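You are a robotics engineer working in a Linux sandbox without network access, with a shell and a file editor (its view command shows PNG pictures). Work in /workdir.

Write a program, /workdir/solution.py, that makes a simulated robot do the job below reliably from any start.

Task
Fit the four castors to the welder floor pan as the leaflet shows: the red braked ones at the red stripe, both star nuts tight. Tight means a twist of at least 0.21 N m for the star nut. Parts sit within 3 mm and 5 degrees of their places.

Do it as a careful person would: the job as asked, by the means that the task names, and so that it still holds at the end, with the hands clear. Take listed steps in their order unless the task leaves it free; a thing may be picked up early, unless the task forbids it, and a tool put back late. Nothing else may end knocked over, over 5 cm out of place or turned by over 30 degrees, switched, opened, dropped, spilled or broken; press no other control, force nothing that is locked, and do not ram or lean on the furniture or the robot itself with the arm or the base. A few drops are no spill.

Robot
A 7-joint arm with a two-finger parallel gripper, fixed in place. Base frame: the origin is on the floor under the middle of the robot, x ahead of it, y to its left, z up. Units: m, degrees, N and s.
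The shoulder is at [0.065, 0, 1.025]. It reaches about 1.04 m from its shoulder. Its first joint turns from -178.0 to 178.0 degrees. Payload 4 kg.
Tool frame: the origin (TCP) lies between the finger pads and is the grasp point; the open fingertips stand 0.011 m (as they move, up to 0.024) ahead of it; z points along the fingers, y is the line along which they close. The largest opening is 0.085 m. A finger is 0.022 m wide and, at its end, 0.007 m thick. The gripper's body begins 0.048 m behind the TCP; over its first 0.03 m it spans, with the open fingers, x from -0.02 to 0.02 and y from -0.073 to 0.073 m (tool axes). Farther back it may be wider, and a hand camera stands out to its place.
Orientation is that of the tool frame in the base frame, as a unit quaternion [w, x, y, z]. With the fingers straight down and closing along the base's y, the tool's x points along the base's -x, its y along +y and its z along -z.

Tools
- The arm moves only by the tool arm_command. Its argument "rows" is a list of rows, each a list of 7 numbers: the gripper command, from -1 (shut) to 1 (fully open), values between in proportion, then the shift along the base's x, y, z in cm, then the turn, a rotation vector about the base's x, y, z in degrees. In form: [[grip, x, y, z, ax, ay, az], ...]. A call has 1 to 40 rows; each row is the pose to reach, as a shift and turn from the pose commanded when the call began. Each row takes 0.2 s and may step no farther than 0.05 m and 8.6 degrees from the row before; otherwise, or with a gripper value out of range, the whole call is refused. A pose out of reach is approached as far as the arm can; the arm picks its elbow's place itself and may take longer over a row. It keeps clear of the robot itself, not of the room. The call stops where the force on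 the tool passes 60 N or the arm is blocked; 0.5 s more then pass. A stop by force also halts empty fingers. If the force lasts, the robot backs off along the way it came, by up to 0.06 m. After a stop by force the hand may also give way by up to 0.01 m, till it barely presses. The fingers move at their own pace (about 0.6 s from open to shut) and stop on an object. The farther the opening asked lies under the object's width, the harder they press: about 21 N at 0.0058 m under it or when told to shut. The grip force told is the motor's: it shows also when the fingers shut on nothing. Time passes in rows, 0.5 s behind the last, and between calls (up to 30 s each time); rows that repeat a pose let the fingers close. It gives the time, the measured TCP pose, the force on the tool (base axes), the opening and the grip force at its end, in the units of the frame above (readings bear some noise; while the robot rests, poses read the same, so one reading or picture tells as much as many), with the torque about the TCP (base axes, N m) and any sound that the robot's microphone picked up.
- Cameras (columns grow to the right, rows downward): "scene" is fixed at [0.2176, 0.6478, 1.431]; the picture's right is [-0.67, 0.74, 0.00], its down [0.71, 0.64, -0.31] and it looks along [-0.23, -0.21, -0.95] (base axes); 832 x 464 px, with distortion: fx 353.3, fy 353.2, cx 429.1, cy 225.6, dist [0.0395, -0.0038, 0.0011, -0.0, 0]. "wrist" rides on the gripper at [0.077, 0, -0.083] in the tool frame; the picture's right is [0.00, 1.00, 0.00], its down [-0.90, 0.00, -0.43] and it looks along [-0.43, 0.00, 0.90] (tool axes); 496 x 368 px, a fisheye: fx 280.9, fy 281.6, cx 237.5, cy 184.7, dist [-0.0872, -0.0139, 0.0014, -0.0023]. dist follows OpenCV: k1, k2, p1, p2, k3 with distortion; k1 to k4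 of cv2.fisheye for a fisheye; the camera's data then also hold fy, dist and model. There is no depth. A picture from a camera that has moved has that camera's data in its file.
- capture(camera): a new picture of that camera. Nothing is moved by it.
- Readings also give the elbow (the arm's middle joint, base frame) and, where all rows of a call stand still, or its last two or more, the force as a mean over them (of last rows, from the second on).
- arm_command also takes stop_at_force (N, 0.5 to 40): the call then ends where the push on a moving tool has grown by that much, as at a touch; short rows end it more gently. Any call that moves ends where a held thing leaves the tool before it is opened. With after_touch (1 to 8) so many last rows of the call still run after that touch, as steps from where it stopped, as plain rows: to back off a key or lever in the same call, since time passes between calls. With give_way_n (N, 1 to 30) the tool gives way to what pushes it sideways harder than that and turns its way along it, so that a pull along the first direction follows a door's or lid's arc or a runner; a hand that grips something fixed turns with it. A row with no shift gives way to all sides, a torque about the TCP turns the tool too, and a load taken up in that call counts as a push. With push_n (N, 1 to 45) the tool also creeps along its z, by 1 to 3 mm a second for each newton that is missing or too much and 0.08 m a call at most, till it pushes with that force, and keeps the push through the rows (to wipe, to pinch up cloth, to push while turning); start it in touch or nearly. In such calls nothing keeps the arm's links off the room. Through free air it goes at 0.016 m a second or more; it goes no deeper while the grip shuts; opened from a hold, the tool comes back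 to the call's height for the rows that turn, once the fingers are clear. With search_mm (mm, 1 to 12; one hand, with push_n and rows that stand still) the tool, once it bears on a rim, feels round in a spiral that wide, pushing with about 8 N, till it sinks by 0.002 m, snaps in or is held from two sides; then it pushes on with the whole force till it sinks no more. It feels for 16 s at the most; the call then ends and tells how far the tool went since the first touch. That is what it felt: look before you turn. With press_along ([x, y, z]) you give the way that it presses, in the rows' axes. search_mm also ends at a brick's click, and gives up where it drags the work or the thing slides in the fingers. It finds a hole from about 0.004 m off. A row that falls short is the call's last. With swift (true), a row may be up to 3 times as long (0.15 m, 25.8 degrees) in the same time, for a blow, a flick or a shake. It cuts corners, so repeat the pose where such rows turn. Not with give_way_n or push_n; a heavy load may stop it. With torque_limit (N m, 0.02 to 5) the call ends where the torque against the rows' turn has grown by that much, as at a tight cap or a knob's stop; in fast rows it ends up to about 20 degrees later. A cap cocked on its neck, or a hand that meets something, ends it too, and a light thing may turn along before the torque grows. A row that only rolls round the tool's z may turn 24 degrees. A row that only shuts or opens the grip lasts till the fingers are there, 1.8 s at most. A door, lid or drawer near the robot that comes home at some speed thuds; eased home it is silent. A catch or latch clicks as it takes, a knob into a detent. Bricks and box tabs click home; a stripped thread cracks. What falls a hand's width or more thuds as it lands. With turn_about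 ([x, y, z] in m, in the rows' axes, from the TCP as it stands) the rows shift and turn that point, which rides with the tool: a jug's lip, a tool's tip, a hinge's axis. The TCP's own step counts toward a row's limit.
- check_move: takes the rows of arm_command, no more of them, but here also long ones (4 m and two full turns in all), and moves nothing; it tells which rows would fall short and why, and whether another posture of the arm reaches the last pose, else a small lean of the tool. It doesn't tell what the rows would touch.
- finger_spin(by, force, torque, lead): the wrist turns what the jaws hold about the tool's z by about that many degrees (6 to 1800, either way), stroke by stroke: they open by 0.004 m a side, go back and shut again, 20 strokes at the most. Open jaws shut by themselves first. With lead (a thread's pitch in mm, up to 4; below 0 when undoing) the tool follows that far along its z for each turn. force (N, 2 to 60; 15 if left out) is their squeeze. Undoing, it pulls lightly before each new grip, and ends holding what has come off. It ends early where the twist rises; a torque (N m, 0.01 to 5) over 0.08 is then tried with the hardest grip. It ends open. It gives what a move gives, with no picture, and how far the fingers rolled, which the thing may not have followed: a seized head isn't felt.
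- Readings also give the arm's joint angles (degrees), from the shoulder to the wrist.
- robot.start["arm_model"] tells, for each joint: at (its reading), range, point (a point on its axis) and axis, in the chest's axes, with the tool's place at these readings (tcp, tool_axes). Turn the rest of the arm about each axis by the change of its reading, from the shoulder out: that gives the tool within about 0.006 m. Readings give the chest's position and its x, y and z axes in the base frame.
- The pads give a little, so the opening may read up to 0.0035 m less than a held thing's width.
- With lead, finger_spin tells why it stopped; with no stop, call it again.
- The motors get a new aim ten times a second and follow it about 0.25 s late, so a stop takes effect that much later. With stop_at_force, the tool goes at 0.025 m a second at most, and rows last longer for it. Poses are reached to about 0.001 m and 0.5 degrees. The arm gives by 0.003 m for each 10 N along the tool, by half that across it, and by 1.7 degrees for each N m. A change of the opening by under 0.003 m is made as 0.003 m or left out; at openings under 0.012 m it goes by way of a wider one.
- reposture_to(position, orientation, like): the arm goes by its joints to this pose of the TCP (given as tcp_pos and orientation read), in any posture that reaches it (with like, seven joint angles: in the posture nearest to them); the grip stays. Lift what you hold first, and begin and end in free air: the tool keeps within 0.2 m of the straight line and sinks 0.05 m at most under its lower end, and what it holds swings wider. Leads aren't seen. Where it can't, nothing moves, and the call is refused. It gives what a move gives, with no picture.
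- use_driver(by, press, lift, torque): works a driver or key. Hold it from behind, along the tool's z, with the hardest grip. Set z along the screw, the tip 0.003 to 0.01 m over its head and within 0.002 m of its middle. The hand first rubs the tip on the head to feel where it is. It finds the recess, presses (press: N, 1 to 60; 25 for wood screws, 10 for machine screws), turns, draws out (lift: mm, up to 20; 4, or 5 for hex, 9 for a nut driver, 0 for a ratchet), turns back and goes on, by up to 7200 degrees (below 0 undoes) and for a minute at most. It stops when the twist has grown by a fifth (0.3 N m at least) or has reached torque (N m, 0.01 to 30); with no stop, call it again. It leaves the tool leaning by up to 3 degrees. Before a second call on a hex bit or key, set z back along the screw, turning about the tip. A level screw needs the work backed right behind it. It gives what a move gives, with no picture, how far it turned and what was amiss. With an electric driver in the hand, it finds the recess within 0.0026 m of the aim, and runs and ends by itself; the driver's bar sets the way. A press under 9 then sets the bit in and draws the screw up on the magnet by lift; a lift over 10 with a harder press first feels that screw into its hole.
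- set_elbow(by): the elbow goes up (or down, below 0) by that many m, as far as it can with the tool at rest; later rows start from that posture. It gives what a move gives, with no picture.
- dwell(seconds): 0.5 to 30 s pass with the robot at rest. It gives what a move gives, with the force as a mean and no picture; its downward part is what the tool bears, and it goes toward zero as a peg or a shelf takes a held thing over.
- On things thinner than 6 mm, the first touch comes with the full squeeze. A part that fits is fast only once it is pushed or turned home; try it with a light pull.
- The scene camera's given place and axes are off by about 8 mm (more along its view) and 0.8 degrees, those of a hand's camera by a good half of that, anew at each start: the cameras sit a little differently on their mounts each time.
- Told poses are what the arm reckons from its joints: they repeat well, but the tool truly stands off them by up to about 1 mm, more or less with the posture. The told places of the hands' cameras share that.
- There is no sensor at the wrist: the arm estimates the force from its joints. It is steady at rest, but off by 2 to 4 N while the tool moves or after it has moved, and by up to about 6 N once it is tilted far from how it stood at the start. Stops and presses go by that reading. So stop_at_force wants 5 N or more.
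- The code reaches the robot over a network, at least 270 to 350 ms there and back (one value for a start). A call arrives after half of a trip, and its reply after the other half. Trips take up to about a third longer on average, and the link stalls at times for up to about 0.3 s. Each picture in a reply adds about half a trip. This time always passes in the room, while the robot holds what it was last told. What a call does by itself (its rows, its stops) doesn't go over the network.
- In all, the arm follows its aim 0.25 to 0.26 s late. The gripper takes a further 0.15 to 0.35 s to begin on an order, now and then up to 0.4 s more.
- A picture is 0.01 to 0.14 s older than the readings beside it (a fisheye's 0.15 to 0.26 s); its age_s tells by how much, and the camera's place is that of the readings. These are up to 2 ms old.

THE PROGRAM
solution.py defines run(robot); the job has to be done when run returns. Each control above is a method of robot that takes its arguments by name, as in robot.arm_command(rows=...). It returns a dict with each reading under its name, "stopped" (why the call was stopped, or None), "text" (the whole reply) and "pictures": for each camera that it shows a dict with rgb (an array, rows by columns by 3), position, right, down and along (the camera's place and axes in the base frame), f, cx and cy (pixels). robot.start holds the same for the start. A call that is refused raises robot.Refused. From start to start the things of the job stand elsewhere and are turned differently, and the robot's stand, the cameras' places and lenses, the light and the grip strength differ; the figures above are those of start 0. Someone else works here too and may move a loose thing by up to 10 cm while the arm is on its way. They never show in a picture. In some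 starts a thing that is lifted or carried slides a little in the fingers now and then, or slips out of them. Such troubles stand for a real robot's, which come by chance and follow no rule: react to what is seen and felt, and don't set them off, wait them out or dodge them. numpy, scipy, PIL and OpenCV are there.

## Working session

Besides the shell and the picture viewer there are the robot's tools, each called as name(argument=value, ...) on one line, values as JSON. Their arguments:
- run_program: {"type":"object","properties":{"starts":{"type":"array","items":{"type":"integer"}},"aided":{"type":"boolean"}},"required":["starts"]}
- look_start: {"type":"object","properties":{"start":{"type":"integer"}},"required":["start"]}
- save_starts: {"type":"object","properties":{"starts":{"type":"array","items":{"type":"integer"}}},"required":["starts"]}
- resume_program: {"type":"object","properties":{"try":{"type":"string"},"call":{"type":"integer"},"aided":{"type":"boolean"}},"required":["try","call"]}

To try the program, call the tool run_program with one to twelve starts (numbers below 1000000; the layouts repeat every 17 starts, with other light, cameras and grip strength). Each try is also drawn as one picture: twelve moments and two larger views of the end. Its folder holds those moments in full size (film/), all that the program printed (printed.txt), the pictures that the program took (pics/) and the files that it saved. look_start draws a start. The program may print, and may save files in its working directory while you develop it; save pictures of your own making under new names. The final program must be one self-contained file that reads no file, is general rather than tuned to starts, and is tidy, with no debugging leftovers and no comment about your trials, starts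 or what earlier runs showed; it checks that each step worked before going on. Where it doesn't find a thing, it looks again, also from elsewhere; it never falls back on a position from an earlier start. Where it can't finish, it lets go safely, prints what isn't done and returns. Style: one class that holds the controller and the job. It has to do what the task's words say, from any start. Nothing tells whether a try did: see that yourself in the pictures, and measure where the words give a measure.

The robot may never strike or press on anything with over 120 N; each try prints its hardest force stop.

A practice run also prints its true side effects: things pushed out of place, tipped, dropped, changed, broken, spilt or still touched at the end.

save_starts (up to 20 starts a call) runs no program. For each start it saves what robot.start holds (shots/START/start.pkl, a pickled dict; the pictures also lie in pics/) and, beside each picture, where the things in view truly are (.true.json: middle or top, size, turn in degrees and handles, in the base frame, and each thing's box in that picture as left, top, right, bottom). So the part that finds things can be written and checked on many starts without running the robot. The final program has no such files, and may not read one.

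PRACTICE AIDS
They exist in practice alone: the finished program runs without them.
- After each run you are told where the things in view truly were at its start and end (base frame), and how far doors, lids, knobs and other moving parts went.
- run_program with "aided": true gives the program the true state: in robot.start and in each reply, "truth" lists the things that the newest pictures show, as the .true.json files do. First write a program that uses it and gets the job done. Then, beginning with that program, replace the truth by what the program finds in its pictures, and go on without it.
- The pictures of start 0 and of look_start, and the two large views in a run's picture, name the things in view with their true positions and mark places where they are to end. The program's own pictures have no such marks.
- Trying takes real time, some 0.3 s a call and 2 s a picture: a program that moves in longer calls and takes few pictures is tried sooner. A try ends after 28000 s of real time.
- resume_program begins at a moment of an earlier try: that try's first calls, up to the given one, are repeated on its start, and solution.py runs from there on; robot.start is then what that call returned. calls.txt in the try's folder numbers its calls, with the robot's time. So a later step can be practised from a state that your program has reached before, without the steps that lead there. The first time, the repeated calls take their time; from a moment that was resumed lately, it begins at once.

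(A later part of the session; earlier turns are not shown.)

```bash
cd /workdir; sed -n 312,354p src/a_head.py; cat src/b_ctrl.py
```

```text
    x, y = np.meshgrid(*[np.arange(-cells, cells + 1) * step] * 2)
    return np.stack([middle[0] + x, middle[1] + y, np.full_like(x, z)], -1)


def sharpness(view, points):
    """The weight of a view at these points: pixels per area of a level surface."""
    rays = view.position - points
    return view.focal[0] ** 2 * np.maximum(rays[..., 2], 0) / np.linalg.norm(rays, axis=-1) ** 3


def draw(view, model, pose, middle, cells, step):
    """The model's pieces as the view would show them on a level grid round the middle."""
    canvas = np.zeros((2 * cells + 1,) * 2, np.uint8)
    for number, (_, points, *facing) in enumerate(model.pieces, 1):
        if facing and (pose[:3, :3] @ facing[0]) @ (view.position - pose[:3, 3]) < 0.015:
            continue
        rays = place(pose, points) - view.position
        flat = view.position[:2] + rays[:, :2] * ((middle[2] - view.position[2]) / rays[:, 2:]) - middle[:2]
        outline = cv2.convexHull(np.rint((flat / step + cells) * 16).astype(np.int32))
        cv2.fillConvexPoly(canvas, outline, number, shift=4)
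    return canvas


def match(views, model, poses, span, step, shown=0.5):
    """The best of the poses, each shifted by up to span, and how well it fits (up to 1).

    The score sinks where the views show less than the given share of the model."""
    names = [piece[0] for piece in model.pieces]
    colours = sorted(set(names) - {"any"})
    slots = np.array([-1] + [colours.index(n) if n != "any" else -1 for n in names])
    middle, slack = np.mean([heart_of(model, pose) for pose in poses], 0), int(round(span / step))
    extent = max(np.hypot(*piece[1][:, :2].T).max() for piece in model.pieces)
    cells = int((1.1 * extent + 0.8 * model.height) / step) + 4
    grid = level_grid(middle, middle[2], cells + slack, step)
    halo = np.ones((2 * max(2, int(0.003 / step)) + 1,) * 2, np.uint8)
    layers = []
    for view in views:
        pixels = project(view, grid)
        clear = sample(view.clear, pixels)
        maps = [sample(view.maps[c], pixels) for c in colours]
        own = np.max([m for c, m in zip(colours, maps) if c in (names[0], model.key) and c != "shiny"], 0)
        signed = np.dstack([(2 * m - 1) * clear for m in maps + [1 - own]])
        layers.append((view, signed, clear, sharpness(view, middle)))


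# ---------------------------------------------------------------- the arm's reach

def wrist_of(tool):
    return tool[:3, 3] - HAND_LENGTH * tool[:3, 2]


def stretch(tool):
    return np.linalg.norm(wrist_of(tool) - SHOULDER)


def bend_of(tool):
    """How far the hand is bent down from the line of the forearm, with the elbow up."""
    reach = stretch(tool)
    droop = np.arccos(np.clip((reach ** 2 + FOREARM ** 2 - UPPER_ARM ** 2) / (2 * reach * FOREARM), -1, 1))
    slope = np.arcsin((wrist_of(tool) - SHOULDER)[2] / reach) - droop
    return np.degrees(np.arcsin(tool[:3, 2] @ (np.sin(slope) * direction(azimuth(wrist_of(tool))) - np.cos(slope) * UP)))


def twist_of(tool):
    """About the last joint's angle: 0 with the camera on the far side of the hand."""
    return wrap(yaw_of(tool) - azimuth(wrist_of(tool)) + 180)


def drawn_in(tool, limit=0.69):
    """The pose, moved along the line from the shoulder until it is well within reach."""
    outward = direction(azimuth(tool[:3, 3]))
    for _ in range(80):
        if stretch(tool) > limit:
            tool = shifted(tool, -0.005 * outward)
        elif stretch(tool) < WRIST_RANGE[0] + 0.03 or bend_of(tool) < LEAST_BEND:
            tool = shifted(tool, 0.005 * outward)
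    return tool


def aimed(point, distance, twist, lean):
    """A tool pose from which the wrist camera looks at the point."""
    tool = tool_frame(point, azimuth(point) + twist - 180, lean)
    return drawn_in(tool @ frame(-distance * CAMERA_AXES[2] - CAMERA_IN_TOOL))


def swung(tool, position, most):
    """The pose taken to another place with the twist of the wrist unchanged and a lean of at most so much."""
    heading = yaw_of(tool) + azimuth(position) - azimuth(tool[:3, 3])
    return tool_frame(position, heading, np.clip(lean_of(tool), -most, most))


def at_height(pose, z):
    return shifted(pose, (z - pose[2, 3]) * UP)


def grips(name, underneath):
    """Ways to hold a part that has this much room under it, the least leaning first.

    The hand leans only about the line of closing, so that the pads stay flat on the part.
    A castor is held by its fork; held by its tread it swings, which will do for fetching it."""
    flat = name == "washer" and underneath < WASHER
    for lean in sorted(range(-20, 21, 5) if flat else range(-MOST_LEAN, MOST_LEAN + 1, 5), key=abs):
        for heading in range(0, 360, 90 if name in CASTORS else 15):
            square = heading % 180 == 0
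            if name in CASTORS:
                width, steady, cost = (FORK, True, 0) if square else (TREAD, False, 2)
                tool = tool_frame((0.008, 0, 0.0375) if square else (0.014, 0, 0.0445), heading, lean)
                tool = tool @ frame((0, 0, -0.0045))
            else:
                width, steady, cost = WIDTHS[name], True, 0.7 * (name == "clamp bar" and not square)
                lowest = {"clamp bar": 0.002 if square else 0.0055, "star nut": 0.002,
                          "washer": max(-0.006, 0.0004 - underneath)}[name]
                aside = 0.008 * np.sign(lean) if flat else 0.005 * np.clip(lean / 20, -1, 1)
                tool = tool_frame((0, 0, lowest + (0.011 - abs(aside)) * np.sin(np.radians(abs(lean)))), heading, lean)
                tool = tool @ frame((aside, 0, -fingertip(width)))
            yield SimpleNamespace(tool=tool, width=width, steady=steady, cost=cost + (lean / 25) ** 2 + abs(lean) / 25)


def righting_grips(name, pose, floor):
    """Ways to take a part that lies askew, each with the way it then hangs and the lean and twists to set it down at.

    A castor swings upright under its wheel. What lies on its side is tipped most of the way back; where there is
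    no room for that, it is first only moved and laid across the arm, a castor also by the edges of its plate."""
    model, tilt = MODELS[name], tilt_of(pose)
    heart, yaw = heart_of(model, pose), yaw_of(pose)
    hanging = frame(heart, yaw) @ frame(np.negative(model.heart))

    def ways(headings, width, past, price, change=0, cost=0, aim=heart, twists=range(-90, 91, 45)):
        for heading, lean in itertools.product(headings, range(-MOST_LEAN, MOST_LEAN + 1, 5)):
            tool = tool_frame(aim, heading, lean) @ frame((0, 0, past - fingertip(width)))
            tool = shifted(tool, max(0, floor + 0.0025 - lowest_tip(tool, width)) * UP)
            if abs(lean + change) <= MOST_LEAN:
                yield SimpleNamespace(tool=tool, width=width, hold=np.linalg.inv(tool) @ hanging, end=lean + change,
                                      twists=twists, cost=cost + price * (lean ** 2 + (lean + change) ** 2) / 2000)
    if name in CASTORS and abs(pose[2, 1]) < 0.6:
        yield from ways((yaw, yaw + 180), WHEEL, -0.015, 2 + tilt / 20)
        yield from ways((yaw + 90, yaw + 270) if tilt < 30 else (), TREAD, 0.008, 4)
    elif tilt < 40:
        yield from ways((yaw, yaw + 180) if model.period else (), WIDTHS[name], 0.003, 1)
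        yield from ways(range(0, 360, 15), WIDTHS[name], 0.003, 1, cost=3)
    else:
        hanging, top = pose, np.degrees(np.arctan2(pose[1, 2], pose[0, 2]))
        width, past, change = (TREAD, 0.008, min(tilt - 15, 80)) if name in CASTORS else (WIDTHS[name], 0.004, 60)
        yield from ways([top], width, past, 1, -change)
        yield from ways([top + 180], width, past, 1, change)
        yield from ways((top, top + 180), width, 0.6 * past, 4, cost=8, twists=(-90, 90))
        if name in CASTORS:
            plate = place(pose, -0.005 * UP)
            yield from ways((top, top + 180), PLATE_SIDE, 0.002, 6, cost=10, aim=plate, twists=(-90, 90))
        else:
            yield from ways((top + 90, top + 270), model.height, past, 4, cost=10, twists=(0,))


def lowest_tip(tool, opening):
    return place(tool, np.array([(x, 0, fingertip(opening)) for x in (-0.011, 0.011)]))[:, 2].min()


def seats(name):
    """Where the two parts of a kind belong, in the pan's frame."""
    if name in CASTORS:
        x = -STUD_X if name == "braked castor" else STUD_X
        return [frame((x, side * SEAT_Y, PAN_TOP), side * 90) for side in (-1, 1)]
    z = PAN_TOP + PLATE + {"clamp bar": 0, "washer": BOSS, "star nut": BOSS + WASHER}[name]
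    return [frame((side * STUD_X, 0, z), 90 + BAR_DRAG) for side in (-1, 1)]


def alike(name, pose):
    """Poses in which the part looks the same."""
    return turns_of(pose, np.arange(0, 360, MODELS[name].period or 15))


def turning_grip(lean):
    """The hold on a star nut that sits on its washer, with the nut in the middle of the pads."""
    slope = np.sin(np.radians(lean))
    return tool_frame((0, 0, 0.002 + 0.003 * slope), 0, lean) @ frame((0.004 * slope, 0, -fingertip(WIDTHS["star nut"])))


def bears(felt):
    """Whether the torques felt in the strokes show, beyond their noise, a nut that stands more than is asked."""
    latest = np.array(felt[RUN_DOWN:])[::-1]
    return bool(np.any((np.cumsum(latest - 0.05) > 0.4) & (np.cumsum(latest > TIGHT) >= 2)))


def new_part(name, pose=None, **more):
    """A loose part has a pose, a held one a hold in the tool's frame, a fitted one a seat in the pan's."""
    return SimpleNamespace(**{"name": name, "pose": pose, "askew": False, "felt": [], "tight": False, **more})


class CastorFitter:
    """The controller and the job. A step that does not work raises RuntimeError and is tried again."""

    def __init__(self, robot):
        self.robot = robot
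        self.mount = np.zeros(6)                # error of the wrist camera's mount
        self.skew = np.zeros(3)                 # from the tool's told place to that which the camera's implies
        self.bench = BENCH_GUESS
        self.tints = {}
        self.pan = None
        self.calibrated = self.astray = False
        self.setbacks = 0
        self.loose, self.fitted, self.misses = [], [], []
        self.held = None
        self.last_held = None                   # where the hand last had a part
        self.outline = None                     # of the bench
        self.foreign = relief([]) > 0           # map of what else lay on it at first
        self.clutter = ~self.foreign            # the same as it is now, with all that is unseen
        self.strange = None                     # the heights of that
        self.note(robot.start)
        self.width = self.opening

    # ------------------------------------------------------------ moving

    def note(self, reply):
        self.reply = reply
        w, x, y, z = reply["orientation"]
        self.tool = frame(reply["tcp_pos"] + self.skew)
        self.tool[:3, :3] = Rotation.from_quat([x, y, z, w]).as_matrix()
        self.opening = reply["opening"]
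        if self.held or self.last_held is None:
            self.last_held = self.tool[:3, 3]

    def send(self, poses, widths=None, **options):
        rows = []
        for pose, width in zip(poses, widths or itertools.repeat(self.width)):
            grip = np.clip(2 * width / FULL_OPENING - 1, -1, 1)
            turn = Rotation.from_matrix(pose[:3, :3] @ self.tool[:3, :3].T).as_rotvec(degrees=True)
            rows.append(np.r_[grip, 100 * (pose[:3, 3] - self.tool[:3, 3]), turn].tolist())
        self.note(self.robot.arm_command(rows=rows, **options))

    def turn_to(self, target):
        """The turn about the vertical that takes the hand to the target within the wrist's range."""
        joint = self.reply["joint angles"][6]
        now = joint + wrap(twist_of(self.tool) - joint)
        change = twist_of(target) - now
        if abs(wrap(change)) < 30:
            change = wrap(change)
        return change + wrap(azimuth(wrist_of(target)) - azimuth(wrist_of(self.tool)))

    def line(self, target, turn, pace):
        start, lean = self.tool[:3, 3], lean_of(self.tool)
        shift, tip = target[:3, 3] - start, lean_of(target) - lean
        count = int(np.ceil(max(np.linalg.norm(shift) / pace, np.hypot(turn, tip) / TURN_STEP, 1)))
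        return [tool_frame(start + shift * k, yaw_of(self.tool) + turn * k, lean + tip * k)
                for k in np.arange(1, count + 1) / count]

    def move(self, target, pace=0.04, rest=0, skim=False, **options):
        """A straight move; pace is the step per row, rest the number of still rows at its end."""
        while True:
            turn = self.turn_to(target)
            poses = self.line(target, turn, pace)
            poses = self.skimming(poses) if skim else poses + [target] * rest
            count = 6 if np.hypot(turn, lean_of(target) - lean_of(self.tool)) > 7 * TURN_STEP else 40
            self.send(poses[:count], **options)
            aim = poses[:count][-1]
            if self.reply["stopped"] or np.linalg.norm(aim[:3, 3] - self.tool[:3, 3]) > 0.008:
                return False
            if abs(wrap(yaw_of(aim) - yaw_of(self.tool))) > 4:
                return False
            if count >= len(poses):
                return True
            self.raise_elbow()

    def raise_elbow(self):
        """Long turns swing the elbow sideways, towards the wall; this brings it back up."""
        side = direction(azimuth(wrist_of(self.tool)) + 90)
        if abs((np.array(self.reply["elbow"]) - SHOULDER) @ side) > 0.06:
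            self.note(self.robot.set_elbow(by=0.3))

    def unflip(self):
        """A wrist that has flipped over runs into its stops; this brings it back."""
        if abs(self.reply["joint angles"][4]) > 110:
            self.move(drawn_in(at_height(self.tool, self.bench + 0.25)), pace=0.02)
            tool = drawn_in(tool_frame(self.tool[:3, 3], yaw_of(self.tool)))
            x, y, z, w = Rotation.from_matrix(tool[:3, :3]).as_quat().tolist()
            self.note(self.robot.reposture_to(position=(tool[:3, 3] - self.skew).tolist(), orientation=[w, x, y, z],
                                              like=[float(azimuth(tool[:3, 3])), 35, 0, 90, 0, 55, float(twist_of(tool))]))

    def settle(self, target, tolerance=0.00025):
        for _ in range(3):
            if np.linalg.norm(target[:3, 3] - self.tool[:3, 3]) < tolerance:
                break
            self.move(target, rest=1)

    def jaws(self, width):
        self.width = width
        self.send([self.tool])

    # ------------------------------------------------------------ looking

    def view_of(self, camera, picture):
        tint = bench_colour(picture["rgb"])
        if tint is not None or camera not in self.tints:
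            self.tints[camera] = tint if tint is not None else np.log([80.0, 115.0, 100.0])
        mount = self.mount if camera == "wrist" else np.zeros(6)
        return make_view(picture, self.opening, mount, self.tints[camera])

    def look(self):
        reply = self.robot.capture(camera="wrist")
        view = self.view_of("wrist", reply["pictures"]["wrist"])
        self.skew = view.tool[:3, 3] - reply.get("tcp_pos", self.reply["tcp_pos"])
        self.tool = view.tool
        return view

    def past_hand(self, view):
        """The view without the part that is held."""
        return without(view, solids(MODELS[self.held.name], view.tool @ self.held.hold)) if self.held else view

    def look_from(self, tool):
        self.move(tool, rest=1)
        self.raise_elbow()
        return self.past_hand(self.look())

    def spot_pan(self, views):
        distance = np.linalg.norm(bench_grid(0)[..., :2] - SHOULDER[:2], axis=-1)
        for guess in candidates(views, MODELS["pan"], self.bench, (distance > 0.25) & (distance < 0.95), 10):
            score, pose = recognise(best_views(views, guess[:3, 3], 2), MODELS["pan"], guess, 0.12)
            if score > 0.72:
                return pose
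        return None

    def calibrate(self, views):
        """Finds the wrist camera's mounting error and the pan's pose from several views of the pan."""
        model, found = MODELS["pan"], []
        for view in views:
            score, pose = recognise([view], model, self.pan, 0.035)
            pose, share, _ = fit([view], model, pose, (5, 5, 8, 1, 1, 2), spans=(4, 3, 2, 1.5))
            if score > 0.6 and share > 0.6:
                found.append(find_edges(view, model, pose, 1.5))
        if len(found) < 3:
            raise RuntimeError("the pan was not seen well enough to calibrate the camera")

        def errors(values):
            pose = frame(values[6:9], np.degrees(values[9]))
            for f in found:
                remount(f.view, values[:6])
            return np.concatenate([edge_errors(f, pose) for f in found] + [values[:6] / 0.01])
        values = np.r_[self.mount, self.pan[:3, 3], np.radians(yaw_of(self.pan))]
        for scale in (5.0, 0.5):
            values = least_squares(errors, values, loss="soft_l1", f_scale=scale, x_scale=1e-3).x
        self.mount, self.pan, self.bench = values[:6], frame(values[6:9], np.degrees(values[9])), values[8]
        for view in views:
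            remount(view, self.mount)
            view.clear = clear_pixels(view)
```

```bash
cd /workdir; sed -n 1,340p src/c_job.py
```

```text
    def find_pan(self):
        """Looks for the pan with the scene camera and, failing that, with both cameras from elsewhere."""
        views = [self.view_of("scene", self.robot.capture(camera="scene")["pictures"]["scene"])]
        self.pan = self.spot_pan(views)
        grid = bench_grid(self.bench)
        middle = grid[(mosaic(views, "green", grid) > 0.6) & (np.linalg.norm(grid[..., :2] - SHOULDER[:2], axis=-1) < 0.75)].mean(0)
        for aside in (0, -0.2, 0.2):
            if self.pan is None:
                views = [self.look_from(aimed(middle + aside * direction(azimuth(middle) + 90), 0.38, 0, 25)),
                         self.view_of("scene", self.robot.capture(camera="scene")["pictures"]["scene"])]
                self.pan = self.spot_pan(views)
        if self.pan is None:
            raise RuntimeError("the pan was not found")

    def survey(self):
        """Finds the pan, calibrates the camera on it, and maps the bench round it."""
        self.find_pan()
        middle = self.pan[:3, 3]
        views = [self.look_from(aimed(middle, distance, twist, lean)) for distance, twist, lean in (
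            (0.30, 130, 5), (0.24, 60, 0), (0.38, 0, 25), (0.20, 0, 25), (0.24, -60, 0), (0.30, -130, 5))]
        views += self.side_views(1)
        self.calibrate(views)
        self.outline = bench_plan(bench_colours(views, self.bench)[0], self.bench)
        self.take_stock(views)
        self.foreign, self.calibrated = self.clutter, True

    def side_views(self, spread):
        middle = self.pan[:3, 3]
        outward, left = direction(azimuth(middle)), direction(azimuth(middle) + 90)
        return [self.look_from(aimed(middle + a * outward + spread * b * left, 0.33, 0, 25))
                for a, b in ((-0.16, -0.18), (-0.08, 0.2))]

    def look_round(self, spread):
        """Looks at the pan and the bench afresh, beginning with the place where the hand is."""
        here = at_height(self.tool, self.bench)[:3, 3]
        self.move(drawn_in(at_height(self.tool, max(self.tool[2, 3], self.bench + 0.2))), pace=0.02)
        self.unflip()
        views = [self.look_from(aimed(here, 0.3, 0, 20))]
        views += [self.look_from(aimed(self.pan[:3, 3], 0.33, twist, lean)) for twist, lean in ((60, 5), (-60, 5), (0, 25))]
        if not self.track_pan(views[-1]):
            self.pan = recognise(views[1:], MODELS["pan"], self.pan, 0.13)[1]
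            if not (self.track_pan(views[-1]) or self.track_pan(views[-2])):
                raise RuntimeError("the pan was lost from sight")
        return views + self.side_views(spread)

    def take_stock(self, views):
        """Finds the parts that stand as they should, and the heights of all else on the bench."""
        _, bare = bench_colours(views, self.bench)
        earlier, self.loose = [part for part in self.loose if not (part.askew or at_cells(bare, part.pose[:3, 3]))], []
        for name in CASTORS + ("clamp bar", "washer rest", "star nut", "washer"):
            if name == "washer":
                self.find_washers(views)
            else:
                self.search(name, views, bare)
            for part in earlier:                # what these views do not show is taken to lie where it lay
                if part.name == name and self.missing(name) and self.is_new(part.pose, 0.012 if name == "washer" else 0.03):
                    self.loose.append(part)
        grid, known = bench_grid(self.bench), self.known()
        seen = np.max([sample(without(view, known).clear, project(view, grid)) for view in views], 0) > 0.9
        self.clutter = np.where(seen, ~bare, self.clutter) & self.outline.top
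        self.map_clutter()

    def map_clutter(self):
        """What is not a known part counts as an obstacle: the more of the bench it hides, the taller."""
        self.clutter = ndimage.binary_opening(self.clutter & (grown(relief(self.known()), 0.025) == 0))
        behind, rise = self.clutter, 0
        for step in range(30):
            behind = behind & ndimage.shift(self.clutter, step * self.outline.across[1::-1], order=0)
            rise = rise + 2 * CELL * behind
        heights = self.clutter * (self.bench + np.maximum(rise, 0.035))
        self.strange = np.where(self.outline.ends, 2.0, heights).astype(np.float32)

    def lying(self, name):
        return [part for part in self.loose if part.name == name]

    def missing(self, name):
        """How many parts of a kind are not accounted for."""
        parts = self.loose + self.fitted + [self.held] * bool(self.held)
        return (1 if name == "washer rest" else 2) - sum(part.name == name for part in parts)

    def known(self, *but):
        """The solids of the pan and of the parts on and round it."""
        loose = [part for part in self.loose if not any(part is other for other in but)]
        return (solids(MODELS["pan"], self.pan) + self.on_pan(*but)
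                + [s for part in loose for s in solids(MODELS[part.name], part.pose)])

    def on_pan(self, *but):
        fitted = [part for part in self.fitted if not any(part is other for other in but)]
        return [s for part in fitted for s in solids(MODELS[part.name], self.pan @ part.seat)]

    def forget(self, part):
        self.loose = [other for other in self.loose if other is not part]

    def missed(self, what, pose):
        """How often a part of this name, or a grip of this width, was tried here in vain."""
        return sum(tried == what and apart(pose, other) < 0.02 for tried, other in self.misses)

    def is_new(self, pose, gap=0.02):
        taken = [part.pose for part in self.loose] + [self.pan @ part.seat for part in self.fitted]
        return all(apart(pose, other) > gap for other in taken)

    def doubt(self):
        """A bench map that grows with the distance beyond the ring in which the parts are laid out."""
        return np.maximum(np.linalg.norm(bench_grid(self.bench) - self.pan[:3, 3], axis=-1) - 0.36, 0)

    def search(self, name, views, bare):
        """Adds parts of this kind that stand upright on the bench to the loose ones."""
        model, missing, doubt, found = MODELS[name], self.missing(name), self.doubt(), []
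        if not missing:
            return
        inland = (ndimage.binary_erosion if name in CASTORS else ndimage.binary_dilation)(self.outline.top, iterations=2)
        inland &= grown(bare.astype(np.uint8), model.blob + 0.5 * model.height) > 0
        for guess in candidates(views, model, self.bench, inland & (relief(self.known()) == 0), 18, 2 * doubt):
            sure = [pose for score, pose in found if score > 0.62]
            if len(sure) >= missing:
                break
            if any(apart(guess, pose) < 0.4 * model.blob + 0.6 * model.height for pose in sure):
                continue
            seeing = best_views(views, guess[:3, 3] + model.heart[2] * UP, 3)
            score, pose = recognise(seeing, model, guess, 0.03 if name in CASTORS else 0.016)
            score -= 0.8 * at_cells(doubt, pose[:3, 3]) + 0.25 * at_cells(self.foreign, pose[:3, 3])
            alone = self.is_new(pose) and all(apart(pose, other) > 0.02 for _, other in found)
            likely = score > (0.5 if name in CASTORS else 0.42) and not self.missed(name, pose)
            if likely and alone and at_cells(inland, pose[:3, 3]):
                found.append((score, pose))
        found.sort(key=lambda entry: -entry[0])
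        self.loose += [new_part(name, pose, score=score) for score, pose in found[:missing]]

    def free_posts(self):
        """The places on the washers' rest that are free."""
        posts = [rest.pose @ frame((side * REST_SPAN, 0, REST_TOP)) for rest in self.lying("washer rest") for side in (-1, 1)]
        return [post[:3, 3] for post in posts if self.is_new(post)]

    def find_washers(self, views):
        """Looks on their rest and, for any that are not there, on the pan and on the bench."""
        fields = [(rest.pose[:3, 3] + REST_TOP * UP, 0.09, REST_TOP) for rest in self.lying("washer rest")]
        fields += [(self.pan[:3, 3] + PAN_TOP * UP, 0.17, 0), (self.pan[:3, 3], 0.42, 0)]
        for middle, span, room in fields:
            for score, pose in rings(views, middle, span) if self.missing("washer") else []:
                likely = score > 0.58 and abs(self.room_under(pose) - room) < 0.002 and self.missed("washer", pose) < 3
                if likely and self.is_new(pose, 0.012) and self.missing("washer"):
                    self.loose.append(new_part("washer", pose, score=score))

    def past_parts(self, view, name, level=0.5):
        """The view with the known parts bleached, and without the pan's stripe if that could pass for this one."""
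        pan = solids(MODELS["pan"], self.pan)
        return without(bleached(view, self.known()[len(pan):], level), pan[1:2] * (MODELS[name].key == "red"))

    def hunt(self, name, views):
        """Takes a close look at the likeliest places for a part that may have fallen anyhow."""
        floor = np.maximum(relief(solids(MODELS["pan"], self.pan)[:1]), self.bench)
        doubt = 2 * self.doubt() + 0.3 * self.foreign + np.linalg.norm(bench_grid(0)[..., :2] - self.last_held[:2], axis=-1)
        views = [self.past_parts(view, name, 0) for view in views]
        guesses = candidates(views, MODELS[name], floor, self.outline.top, 20, doubt)
        found = []
        while guesses and len(found) < 3 and all(part.score < 0.55 for part in found):
            guess = guesses[0]
            guesses = [other for other in guesses if apart(other, guess) > 0.03]
            if self.missed(name, guess) < 4:
                found.append(self.inspect(name, guess[:3, 3]))
                if found[-1].score < 0.55:
                    self.misses += [(name, guess)] * 2
        self.admit(found)

    def admit(self, found):
        """Adds the best of the inspected parts to the loose ones, if it is credible."""
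        self.loose += sorted((part for part in found if part.score > 0.33), key=lambda part: -part.score)[:1]
        self.map_clutter()

    def inspect(self, name, spot):
        """Looks from three sides at a part that may lie anyhow near a spot on the bench or the pan."""
        model, heart = MODELS[name], spot + 0.7 * MODELS[name].heart[2] * UP
        views = [self.past_parts(self.look_from(self.cruising(aimed(heart, 0.22, twist, lean))), name)
                 for twist, lean in ((70, 0), (-70, 0), (0, 20))]
        score, pose = recognise(views, model, frame(np.r_[spot[:2], self.bench]), 0.03)
        askew = score < 0.6 or self.room_under(pose) < -0.002 or self.missed(name, pose) > 1
        if askew:
            under = np.maximum(at_cells(relief(self.known()), level_grid(spot, 0, 1, 0.02)), self.bench)
            score, pose = identify(views, model, heart, np.unique(under.round(3))[:2])
        self.inspected(name, views, score, pose, askew)
        return new_part(name, pose, askew=askew, score=score - 0.25 * at_cells(self.foreign, heart_of(model, pose)))

    def locate(self, view, name, near):
        """Measures a part at a known height near a pose. Gives its pose and how far a castor's fork is swivelled."""
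        model = MODELS[name]
        if name == "washer":
            score, rough = (rings([view], near[:3, 3], 0.01) + [(0, near)])[0]
        else:
            score, rough = match([view], model, turns_of(near, np.arange(-12, 13, 3) if model.period else [0]), 0.01, 0.001)
        pose, share, count = fit_level(view, model, rough, 2, 3)
        self.log("measure", view, name, pose, score, share, count, near)
        if min(score, share) < 0.35 or score + share < 1.05:
            raise RuntimeError(f"the {name} is not where it was")
        return frame(pose[:3, 3], yaw_of(pose)), wrap(yaw_of(rough) - yaw_of(pose)) * (name in CASTORS)

    def track_pan(self, view):
        """Measures the pan afresh, past the parts that hide it."""
        model = MODELS["pan"]
        view = without(view, self.on_pan())
        score, rough = match([view], model, turns_of(self.pan, (-2, 0, 2)), 0.012, 0.002)
        fits = [fit([view], model, start, (3, 3, 1.5, 0.15, 0.15, 1.5)) for start in (self.pan, rough)]
        pose, share, count = max(fits, key=lambda entry: entry[2])
        self.log("pan", view, "pan", pose, score, share, count, self.pan)
        if share < 0.55 or count < 40:
            return False
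        self.pan = frame(pose[:3, 3], yaw_of(pose))
        return True

    def track_hold(self, view):
        """Checks that the part is still held, and follows it if it has slid in the fingers."""
        part = self.held
        model, was = MODELS[part.name], self.tool @ part.hold
        if not self.holding():
            raise RuntimeError(f"the {part.name} left the fingers")
        turn = 1 if model.period else 0.02
        pose, share, count = fit([view], model, was, (0.4, 0.4, 0.02, 0.1, 0.1, turn), spans=(2, 1.5, 1.2))
        first = share
        if share < 0.6 or apart(pose, was) > 0.0007:
            starts = [shifted(was, slide * MM * way) for slide in np.arange(-3, 13, 1.5) for way in (-UP, self.tool[:3, 2])]
            starts += turns_of(was, (-12, -8, -4, 4, 8, 12) * bool(model.period))
            slid = max((fit([view], model, start, (0.3, 0.3, 1, 0.1, 0.1, turn), spans=(2, 1.5, 1.2)) for start in starts),
                       key=lambda entry: entry[2])
            if slid[1] > 0.6 and slid[2] > max(30, count if share >= 0.6 else 1.3 * count):
                pose, share, count = slid
        self.log("hold", view, part.name, pose, first, share, count, was)
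        part.hold = np.linalg.inv(self.tool) @ pose

    def holding(self):
        return self.held is not None and abs(self.opening - self.held.width) < 0.004

    # ------------------------------------------------------------ planning

    def obstacles(self, *but):
        """Height maps of all that the hand may meet, grown by more and more, each with a price."""
        heights = np.maximum(self.strange, relief(self.known(*but)))
        return [(grown(heights, by), price) for by, price in ((0, 40), (0.005, 3), (0.01, 1.2), (0.02, 0.4))]

    def awkwardness(self, tool, points, obstacles, hover=HOVER):
        """The cost of working at a pose: none in easy reach and free air, infinite out of reach."""
        reach, twist = stretch(shifted(tool, hover * UP)), abs(twist_of(tool))
        if reach > WRIST_RANGE[1] or stretch(tool) < WRIST_RANGE[0] or twist > 160 or bend_of(tool) < LEAST_BEND:
            return np.inf
        points = place(tool, points)
        high = points[:, 2] - self.bench
        if high.min() < -0.001 or high[np.linalg.norm(points - tool[:3, 3], axis=1) > 0.07].min() < 0.02:
            return np.inf
        cost = 3 * ramp(twist, 50, 160) ** 2 + ramp(reach, 0.69, WRIST_RANGE[1])
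        return cost + next((price for heights, price in obstacles if (points[:, 2] < at_cells(heights, points)).any()), 0)

    def room_under(self, pose):
        """How far the bench or the pan lies under a part."""
        x, y, z = place(np.linalg.inv(self.pan), pose[:3, 3])
        return z - PAN_TOP if abs(x) < 0.13 and abs(y) < 0.1 else pose[2, 3] - self.bench

    def plan(self, part, start, goals, obstacles, steady=True):
        """The cheapest way to take a part from the start to one of the goals."""
        best, shapes = SimpleNamespace(cost=30.0, grip=None), {}
        for grip in grips(part.name, self.room_under(start)):
            if grip.cost >= best.cost or (steady and not grip.steady):
                continue
            if grip.width not in shapes:
                shapes[grip.width] = np.vstack([hand_points(grip.width), hand_points(grip.width + PLAY)])
            points = shapes[grip.width]
            cost = grip.cost + self.awkwardness(start @ grip.tool, points, obstacles)
            for goal in goals if cost < best.cost else []:
                total = cost + self.awkwardness(shifted(goal @ grip.tool, 0.007 * UP), points, obstacles)
                if total < best.cost:
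                    best = SimpleNamespace(cost=total, grip=grip, goal=goal, part=part)
        return best

    def free_seats(self, name):
        taken = [part.seat for part in self.fitted if part.name == name]
        return [seat for seat in seats(name) if all(apart(seat, other) > 0.01 for other in taken)]

    def spare_spot(self, near, obstacles):
        """A roomy place on the bench, in easy reach."""
        room = ndimage.distance_transform_edt(self.outline.top & (obstacles[0][0] == 0)) * CELL
        grid = bench_grid(self.bench)
        reach = np.linalg.norm(grid[..., :2] - SHOULDER[:2], axis=-1)
        worth = np.minimum(room, 0.09) - 0.5 * np.maximum(np.abs(reach - 0.52) - 0.08, 0)
        return grid.reshape(-1, 3)[np.argmax(worth - 0.02 * np.linalg.norm(grid - near[:3, 3], axis=-1))]

    def plan_fitting(self, part):
        """Straight to a free seat if the arm can do so at ease, else by way of a spot on the bench or the rest."""
        obstacles = self.obstacles(part)
        goals = [self.pan @ pose for seat in self.free_seats(part.name) for pose in alike(part.name, seat)]
        best = self.plan(part, part.pose, goals, obstacles)
        best.seat = np.linalg.inv(self.pan) @ best.goal if best.grip else None
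        if best.cost > 7:
            spots = self.free_posts() if part.name == "washer" else [self.spare_spot(part.pose, obstacles)]
            for spot, yaw in itertools.product(spots, range(0, 360, 30)):
                first = self.plan(part, part.pose, [frame(spot, yaw)], obstacles, steady=False)
                if first.cost + 2 < best.cost:
                    first.cost += 2 + self.plan(part, frame(spot, yaw), goals, obstacles).cost
                    first.seat = None
                    best = min(best, first, key=lambda way: way.cost)
        return best

    def plan_righting(self, part):
        """The cheapest grip on a part that lies askew, and the tool pose at which it is to be set down."""
        model, obstacles, ways = MODELS[part.name], self.obstacles(part), []
        spot, heart = self.spare_spot(part.pose, obstacles), heart_of(model, part.pose)
        floor = max(foot_of(model, part.pose), heart[2] - self.room_under(frame(heart)))
        for grip in righting_grips(part.name, part.pose, floor):
            points = hand_points(grip.width + PLAY)
            cost = grip.cost + self.awkwardness(grip.tool, points, obstacles) + 4 * self.missed(grip.width, grip.tool)
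            for twist in grip.twists if cost < 30 else []:
                end = tool_frame(spot, azimuth(spot) - 180 + twist, grip.end)
                end = shifted(end, spot - np.r_[heart_of(model, end @ grip.hold)[:2], foot_of(model, end @ grip.hold)])
                ways.append((cost + self.awkwardness(shifted(end, 0.003 * UP), points, obstacles), grip, end))
        cost, grip, end = min(ways + [(30, None, None)], key=lambda way: way[0])
        if grip is None:
            raise RuntimeError(f"the fallen {part.name} cannot be reached")
        print("righting: cost", round(cost, 1), "width", grip.width, "leans", round(lean_of(grip.tool)), grip.end)
        return grip, end

    # ------------------------------------------------------------ handling

    def hand_and_load(self):
        return np.vstack([hand_points(self.opening)] + (solids(MODELS[self.held.name], self.held.hold) if self.held else []))

    def cruising(self, tool):
        """The pose raised until the hand and what it holds pass over all the parts."""
        lowest = place(tool, self.hand_and_load())[:, 2].min()
        return drawn_in(shifted(tool, max(0, self.bench + CRUISE - lowest) * UP), WRIST_RANGE[1])

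    def skimming(self, poses):
        """The path, led no higher than is needed to clear what stands under it."""
        heights = grown(np.maximum(self.strange, relief(self.known())), 0.025)
        heights = np.clip(heights + CLEARANCE, self.bench + 0.03, self.bench + CRUISE)
        poses, body, now = [self.tool] + poses, self.hand_and_load(), self.tool[2, 3]
        needs = [pose[2, 3] + (at_cells(heights, place(pose, body)) - place(pose, body)[:, 2]).max() for pose in poses]
        gaps = np.abs(np.subtract.outer(range(len(poses)), range(len(poses))))
        levels = np.maximum((needs - 0.015 * np.maximum(gaps - 1, 0)).max(1), now - 0.015 * gaps[0])
        rise = np.linspace(now, levels[0], int(np.ceil((levels[0] - now) / 0.02)) + 1)[1:]
        return [at_height(self.tool, z) for z in rise] + list(map(at_height, poses[1:], levels[1:]))

    def travel(self, target):
        """Goes to above the target; long turns are made in the middle of the reach, with little lean."""
        self.unflip()
```

```bash
cd /workdir; sed -n 341,660p src/c_job.py; cat src/z_dev.py
```

```text
        stops, loaded = [self.tool, target], self.held is not None
        if abs(twist_of(target) - twist_of(self.tool)) > 50:
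            hub = SHOULDER + 0.5 * direction(azimuth(self.pan[:3, 3]))
            stops[1:1] = [swung(pose, np.r_[hub[:2], pose[2, 3]], 15) for pose in stops]
        for stop in map(self.cruising, stops[loaded:]):
            if not self.move(stop, pace=0.03, skim=loaded):
                raise RuntimeError(f"the arm did not get through ({self.reply['stopped']})")
            self.raise_elbow()

    def hover(self, target, width):
        self.width = width + PLAY
        self.travel(shifted(target, HOVER * UP))
        self.move(shifted(target, HOVER * UP), rest=2)

    def grasp(self, part, target, width):
        """Goes down round the part and shuts the fingers; for a washer that lies flat they slide on the ground."""
        self.move(shifted(target, 0.04 * UP))
        if part.name == "washer" and self.room_under(part.pose) < WASHER:
            self.jaws(width + 0.005)
            self.move(shifted(target, 0.006 * UP), pace=0.01, rest=1, stop_at_force=10)
            self.move(shifted(target, -0.006 * UP), pace=0.001, stop_at_force=5)
            self.send([self.tool] * 3, push_n=4)
            self.width = 0.0
            self.send([self.tool] * 5, push_n=4)
        else:
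            if self.move(target, pace=0.005, rest=1, stop_at_force=10):
                self.settle(target)
            elif not part.askew or self.tool[2, 3] > target[2, 3] + 0.005:
                raise RuntimeError(f"the fingers met something on the way to the {part.name}")
            self.jaws(0.0)
            self.send([self.tool] * 2)
        if abs(self.opening - width) > (0.011 if part.askew else 0.004):
            raise RuntimeError(f"the fingers missed the {part.name}")

    def lift(self, part, hold):
        self.held, part.hold, part.width = part, hold, self.opening
        if not self.move(shifted(self.tool, 0.03 * UP), pace=0.01):
            raise RuntimeError(f"the {part.name} could not be lifted ({self.reply['stopped']})")

    def pick(self, part, grip):
        """Measures a part from close by, grips it, sees how it lies in the fingers, and lifts it."""
        self.hover(part.pose @ grip.tool, grip.width)
        self.forget(part)
        self.misses.append((part.name, part.pose))
        pose, swivel = self.locate(self.look(), part.name, part.pose)
        if abs(swivel) < 10:
            self.grasp(part, pose @ grip.tool, grip.width)
        else:                                   # pressed down, the plate stays while the fork is turned in line with it
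            print("SWIVEL", round(swivel))
            self.grasp(part, pose @ frame(yaw=swivel) @ grip.tool, grip.width)
            self.move(shifted(self.tool, -0.0015 * UP))
            self.move(shifted(pose @ grip.tool, -0.0015 * UP), rest=1)
        self.misses.pop()
        view, was = self.look(), pose
        pose, share, count = fit_level(view, MODELS[part.name], pose, 1.5, 2)
        self.log("grasp", view, part.name, pose, self.opening, share, count, was)
        self.lift(part, np.linalg.inv(self.tool) @ pose)

    def set_right(self, part):
        """Takes a part that lies askew to a clear spot on the bench and stands it up there."""
        grip, end = self.plan_righting(part)
        self.hover(grip.tool, grip.width)
        self.forget(part)
        self.misses.append((grip.width, grip.tool))
        self.grasp(part, grip.tool, grip.width)
        self.lift(part, grip.hold)
        self.travel(end)
        self.lower_to(shifted(end, -0.006 * UP))
        self.admit([self.inspect(part.name, np.r_[heart_of(MODELS[part.name], end @ grip.hold)[:2], self.bench])])

    def carrying_to(self, pose):
        """The tool pose that brings the held part to this pose."""
        tool = pose @ np.linalg.inv(self.held.hold)
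        tool = tool_frame(tool[:3, 3], yaw_of(tool), lean_of(tool))
        return shifted(tool, pose[:3, 3] - (tool @ self.held.hold)[:3, 3])

    def height_over(self, pose):
        return (self.tool @ self.held.hold)[2, 3] - pose[2, 3]

    def let_go(self):
        self.jaws(self.opening + PLAY)
        self.send([self.tool])
        self.held = None
        self.move(shifted(self.tool, HOVER * UP), pace=0.015, rest=2)

    def lower_to(self, tool):
        """Goes down until the held part touches, and lets go."""
        self.move(shifted(tool, 0.026 * UP))
        self.move(tool, pace=0.002, stop_at_force=7)
        self.let_go()

    def set_down(self, pose):
        part = self.held
        self.travel(self.carrying_to(pose))
        self.send([self.tool] * 2)
        self.track_hold(self.look())
        self.lower_to(self.carrying_to(shifted(pose, -0.001 * UP)))
        self.loose.append(new_part(part.name, pose))

    def put_by(self):
        """Sets the held part down where it can be taken afresh: a washer on its rest, all else on the bench."""
        spot = (self.free_posts() * (self.held.name == "washer") + [self.spare_spot(self.tool, self.obstacles())])[0]
        self.set_down(frame(spot, yaw_of(tool_frame(spot, azimuth(spot) - 180) @ self.held.hold)))

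    def line_up(self, seat, entry):
        """Brings the held part to just over its pins or stud, measuring it and the pan on the way."""
        self.travel(self.carrying_to(self.pan @ seat))
        self.send([self.tool] * 2)
        for clearance in (0.008, 0.002):
            view = self.look()
            self.track_hold(view)
            if not self.track_pan(self.past_hand(view)):
                raise RuntimeError("the pan is not where it was")
            above = self.carrying_to(shifted(self.pan @ seat, (entry + clearance) * UP))
            self.move(at_height(above, self.tool[2, 3]))
            self.move(above, pace=0.01, rest=2)
        self.settle(above)

    def put_on(self, seat):
        """Lowers the held part on to its pins or stud, feeling for them if need be, and lets go once it is down."""
        part = self.held
        entry = PIN if part.name in CASTORS else STUD_TOP - seat[2, 3]
        for _ in range(3):
            self.line_up(seat, entry)
            goal = self.pan @ seat
            overhang = (self.tool @ part.hold)[2, 3] - lowest_tip(self.tool, self.opening)
            end = {"washer": max(0.0, overhang), "star nut": THREAD}.get(part.name, 0.0)
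            self.move(self.carrying_to(shifted(goal, (end - (0.001 if end else 0.008)) * UP)), pace=0.001, stop_at_force=7)
            print(part.name, "down: height", round(self.height_over(goal) / MM, 1), "end", round(end / MM, 1), bool(self.reply["stopped"]))
            if self.holding() and self.height_over(goal) > end + 0.002:
                self.send([self.tool] * 5, push_n=8, search_mm=3, press_along=[0, 0, -1])
                print("SEARCHED", part.name, round(self.height_over(goal) / MM, 1), self.reply["stopped"])
            if not self.holding() or self.height_over(goal) < end + 0.003:
                break
            self.move(shifted(self.tool, 0.012 * UP), pace=0.005)
        else:
            raise RuntimeError(f"the {part.name} does not go on")
        self.let_go()
        if not self.confirm(self.look(), part.name, seat):
            raise RuntimeError(f"the {part.name} does not sit in its place")

    def confirm(self, view, name, seat):
        """Counts a part as fitted if the view shows it at the seat."""
        part = new_part(name, seat=seat)
        self.fitted.append(part)
        if self.sits(view, part, THREAD * (name == "star nut")):
            return True
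        self.fitted.pop()
        return False

    def sits(self, view, part, raised=0.0):
        self.track_pan(view)
        model, expected = MODELS[part.name], shifted(self.pan @ part.seat, raised * UP)
        pose, share, count = fit_level(view, model, expected, 2, 3)
        score, _ = match([view], model, [pose], 0, 0.001)
        self.log("sits", view, part.name, pose, score, share, count, expected)
        turned = abs(wrap(yaw_of(pose) - yaw_of(expected)))
        return score > 0.15 and share > 0.35 and apart(pose, expected) < 0.002 and turned < 3

    # ------------------------------------------------------------ tightening

    def round_nut(self, nut, grip, heading):
        return frame((self.pan @ nut.seat)[:3, 3], heading) @ grip

    def plan_strokes(self, nut):
        """The least leaning grip with which a stroke is in reach and in the clear, and the stroke's first heading."""
        stack = [part for part in self.fitted if apart(part.seat, nut.seat) < 0.01]
        obstacles = self.obstacles(*stack)
        points = np.vstack([hand_points(WIDTHS["star nut"] + extra) for extra in (0, NUT_PLAY)])
        headings = azimuth((self.pan @ nut.seat)[:3, 3]) - 180 + np.arange(120, -121, -TURN_STEP)
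        ways = []
        for grip in map(turning_grip, range(0, 41, 5)):
            costs = [self.awkwardness(self.round_nut(nut, grip, heading), points, obstacles, 0.02) for heading in headings]
            worst = ndimage.maximum_filter1d(costs, round(SWEEP / TURN_STEP) + 1, mode="constant", cval=np.inf)
            worst += lean_of(grip) / 15 + np.abs(headings - headings.mean()) / 300
            ways.append((worst.min(), grip, headings[worst.argmin()] + SWEEP / 2))
        cost, grip, first = min(ways, key=lambda way: way[0])
        print("strokes: cost", round(cost, 1), "lean", round(lean_of(grip)), "twist", round(first - SWEEP / 2 - headings.mean()))
        if cost > 30:
            raise RuntimeError("there is no room to turn the star nut")
        return grip, first

    def twist_felt(self, nut):
        """The torque on the hand about the nut's axis."""
        arm = self.tool[:3, 3] - (self.pan @ nut.seat)[:3, 3]
        return (self.reply["ft_torque"] + np.cross(arm, self.reply["ft_force"]))[2]

    def stroke(self, nut, grip, first, last, press):
        """Swings back, grips the nut as hard as the hand can, turns it and lets go. Gives the torque at the end."""
        def arc(start, end, sink):
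            steps = np.linspace(0, 1, int(abs(end - start) / TURN_STEP) + 2)[1:]
            return [shifted(self.round_nut(nut, grip, start + k * (end - start)), sink(k) * UP) for k in steps]
        lead = PITCH * (first - last) / 360 + press
        back = arc(first + wrap(yaw_of(self.tool) - first), first, lambda k: k * lead)
        back += back[-1:]
        forth = back[-1:] * 2 + arc(first, last, lambda k: (1 - k) * lead)
        self.send(back + forth, [self.width] * len(back) + [0.0] * len(forth))
        if self.reply["stopped"] or abs(self.opening - WIDTHS["star nut"]) > 0.004:
            raise RuntimeError(f"the star nut could not be turned ({self.reply['stopped']})")
        borne = self.twist_felt(nut)
        self.jaws(self.width)
        return borne - self.twist_felt(nut)

    def tighten(self, nut):
        """Runs the nut down and goes on until it has repeatedly borne more than the torque asked."""
        grip, first = self.plan_strokes(nut)
        self.width = WIDTHS["star nut"] + NUT_PLAY
        self.travel(self.round_nut(nut, grip, first))
        self.move(shifted(self.round_nut(nut, grip, first), 0.035 * UP), pace=0.02)
        if not self.move(self.round_nut(nut, grip, first), pace=0.005, stop_at_force=10):
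            raise RuntimeError("the fingers met something on the way to the star nut")
        sweep = SWEEP
        while not bears(nut.felt):
            count = len(nut.felt)
            if count >= MOST_STROKES:
                raise RuntimeError("the star nut does not get tight")
            if count % 6 == 5:
                self.raise_elbow()
                if not self.track_pan(self.look()):
                    raise RuntimeError("the pan is not where it was")
            nut.felt.append(self.stroke(nut, grip, first, first - sweep, 0.001 * (count < 4)))
            if count > RUN_DOWN and nut.felt[-1] < TIGHT:       # the pads hold best on some parts of the lobes
                sweep = sweep - 5 if sweep > 25 else SWEEP
        print("TURNED", len(nut.felt), np.round(nut.felt[RUN_DOWN - 3:], 2))
        self.move(shifted(self.tool, HOVER * UP), pace=0.015, rest=2)
        nut.tight = self.sits(self.look(), nut)
        if not nut.tight:
            nut.felt = [0.0] * len(nut.felt)
            raise RuntimeError("the star nut is stiff but not down")

    # ------------------------------------------------------------ the job

    def fit_one(self, name):
        """Takes the handiest part of a kind to its seat, or to a spot from where it gets there."""
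        if not self.lying(name):
            raise RuntimeError(f"no {name} was found")
        way = min(map(self.plan_fitting, self.lying(name)), key=lambda way: way.cost)
        if way.grip is None:
            raise RuntimeError(f"no {name} can be reached")
        print(name, "cost", round(way.cost, 1), "lean", round(lean_of(way.grip.tool)), "twists",
              round(twist_of(way.part.pose @ way.grip.tool)), round(twist_of(way.goal @ way.grip.tool)),
              "staged" * (way.seat is None))
        self.pick(way.part, way.grip)
        if way.seat is None:
            self.set_down(way.goal)
        else:
            self.put_on(way.seat)

    def next_kind(self):
        return next((name for name in ORDER if self.free_seats(name)), None)

    def slack_nuts(self):
        return [part for part in self.fitted if part.name == "star nut" and not part.tight]

    def left_to_do(self):
        return ([f"fit a {name}" for name in ORDER for _ in self.free_seats(name)]
                + ["tighten a star nut"] * len(self.slack_nuts() + self.free_seats("star nut")))

    def free_hand(self):
        """Opens the fingers unless they hold a loose part."""
        if not self.holding():
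            self.held = None
            self.jaws(max(self.opening, WIDTHS["washer"]) + PLAY / 2)

    def recover(self):
        """After a setback: frees the hand, and finds out how things stand."""
        self.free_hand()
        views = self.look_round(1 + 0.4 * (self.setbacks % 3 == 2))
        self.take_stock(views)
        if self.held:
            self.put_by()
        name = self.next_kind()
        for seat in self.free_seats(name) if name else []:
            if self.missing(name) and apart(self.pan @ seat, frame(self.last_held)) < 0.04:
                self.confirm(self.look_from(self.cruising(aimed((self.pan @ seat)[:3, 3], 0.17, 0, 15))), name, seat)
        if name and name != "washer" and self.missing(name):
            self.hunt(name, views)

    def next_step(self):
        """The step that is due, or None if there is nothing more that can be done."""
        fallen = [part for part in self.loose if part.askew]
        nuts = [nut for nut in self.slack_nuts() if len(nut.felt) < MOST_STROKES]
        if not self.calibrated:
            return self.survey
        if self.astray:
            return self.recover
        if fallen:
            return lambda: self.set_right(fallen[0])
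        if nuts:
            return lambda: self.tighten(nuts[0])
        return (lambda: self.fit_one(self.next_kind())) if self.next_kind() else None

    def attempt(self, step):
        try:
            step()
            self.astray = False
        except (RuntimeError, ValueError, cv2.error, self.robot.Refused) as problem:
            print("SETBACK", round(self.reply["time_s"]), problem)
            self.setbacks, self.astray = self.setbacks + 1, True

    def withdraw(self):
        """Sets down whatever is still held, right where it is, and lifts the hand clear."""
        self.free_hand()
        if self.held:
            self.move(at_height(self.tool, self.bench), pace=0.005, stop_at_force=7)
            self.let_go()
        self.move(drawn_in(shifted(self.tool, 0.08 * UP)))

    def work(self):
        for _ in range(MOST_STEPS):
            step = self.next_step()
            if step is None or self.setbacks >= MOST_SETBACKS:
                break
            self.attempt(step)
        if self.holding():
            self.attempt(self.put_by)
        self.attempt(self.withdraw)
        print("NOT DONE: " + ", ".join(self.left_to_do()) if self.left_to_do() else "DONE")


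class Spy:
    def __init__(self, robot):
        self._r, self.truth = robot, None

    def __getattr__(self, name):
        thing = getattr(self._r, name)
        if name in ("start", "Refused"):
            return thing

        def call(**args):
            reply = thing(**args)
            if name == "capture":
                self.truth = reply.get("truth")
            if reply.get("stopped") and "changed by as much" not in reply["stopped"]:
                print("  stop:", round(reply["time_s"]), reply["stopped"][:110])
            sounds = [l for l in reply["text"].split("\n") if "sound" in l or "heard" in l]
            if sounds:
                print("  sound:", round(reply.get("time_s", 0)), sounds)
            return reply
        return call


class Dev(CastorFitter):
    count = 0

    def log(self, what, view, name, pose, score, share, count, was):
        import pickle
        d = np.linalg.inv(was) @ pose
        d_world = (pose[:3, 3] - was[:3, 3]) / MM
        Dev.count += 1
        t = self.robot.truth
        t = (t["things"] if isinstance(t, dict) else t) or []
        true_name, dz = {"pan": ("welder floor pan", .0265), "washer": ("wide washer", .001), "clamp bar": (name, .0085),
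                         "star nut": (name, .0065)}.get(name, (name, .0025))
        near = sorted((x for x in t if x["name"] == true_name), key=lambda x: np.linalg.norm(x["centre"] - pose[:3, 3]))
        err = f"err {((pose[:3, 3] + dz * UP - near[0]['centre']) / MM).round(1)}" if near else ""
        print(f"  {Dev.count} t{self.reply['time_s']:.0f} {what} {name[:6]} sc {score:.3f} sh {share:.2f} n {count} d {d_world.round(1)} {yaw_of(d):.1f} {err}")
        pickle.dump(dict(what=what, name=name, pose=pose, was=was, mount=self.mount, pan=self.pan, truth=t,
                         view={k: v for k, v in vars(view).items() if k not in ("maps", "tones", "clear")}),
                    open(f"v{Dev.count:03d}.pkl", "wb"))

    def inspected(self, name, views, score, pose, askew):
        import pickle
        Dev.count += 1
        t = self.robot.truth
        t = (t["things"] if isinstance(t, dict) else t) or []
        heart = heart_of(MODELS[name], pose)
        near = sorted((x for x in t if x["name"] == name + " wheel" * (name in CASTORS)), key=lambda x: np.linalg.norm(x["centre"] - heart))
        body = sorted((x for x in t if x["name"] == name), key=lambda x: np.linalg.norm(x["centre"] - heart))
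        err = f"err {((heart - near[0]['centre']) / MM).round(1)} true tilt {body[0]['tilt'] if body else None}" if near else ""
        print(f"INSPECT {Dev.count} t{self.reply['time_s']:.0f} {name[:6]} sc {score:.2f} askew {askew} tilt {tilt_of(pose):.0f} foot {(foot_of(MODELS[name], pose) - self.bench) / MM:.0f} {err}")
        pickle.dump(dict(name=name, pose=pose, mount=self.mount, pan=self.pan, bench=self.bench, truth=t, fitted=self.fitted, loose=self.loose,
                         views=[{k: v for k, v in vars(w).items() if k not in ("maps", "tones", "clear")} for w in views]), open(f"insp{Dev.count:03d}.pkl", "wb"))

    def take_stock(self, views):
        import pickle
        pickle.dump(dict(mount=self.mount, pan=self.pan, truth=self.robot.truth, fitted=self.fitted, loose=self.loose, misses=self.misses, last_held=self.last_held, views=[{k: v for k, v in vars(w).items()
                    if k not in ("maps", "tones", "clear")} for w in views]), open(f"survey{Dev.count or ''}.pkl", "wb"))
        super().take_stock(views)
        print("stock", Dev.count, [(p.name[:6], round(getattr(p, "score", 0), 2)) for p in self.loose])


def run(robot):
    import contextlib, traceback
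    with open("log.txt", "w", buffering=1) as out, contextlib.redirect_stdout(out):
        try:
            Dev(Spy(robot)).work()
        except Exception:
            print("CRASH", traceback.format_exc())
    print(" | ".join(l.strip()[:60] for l in open("log.txt") if l.startswith(("SETBACK", "CRASH", "DONE", "NOT")))[:300])
```

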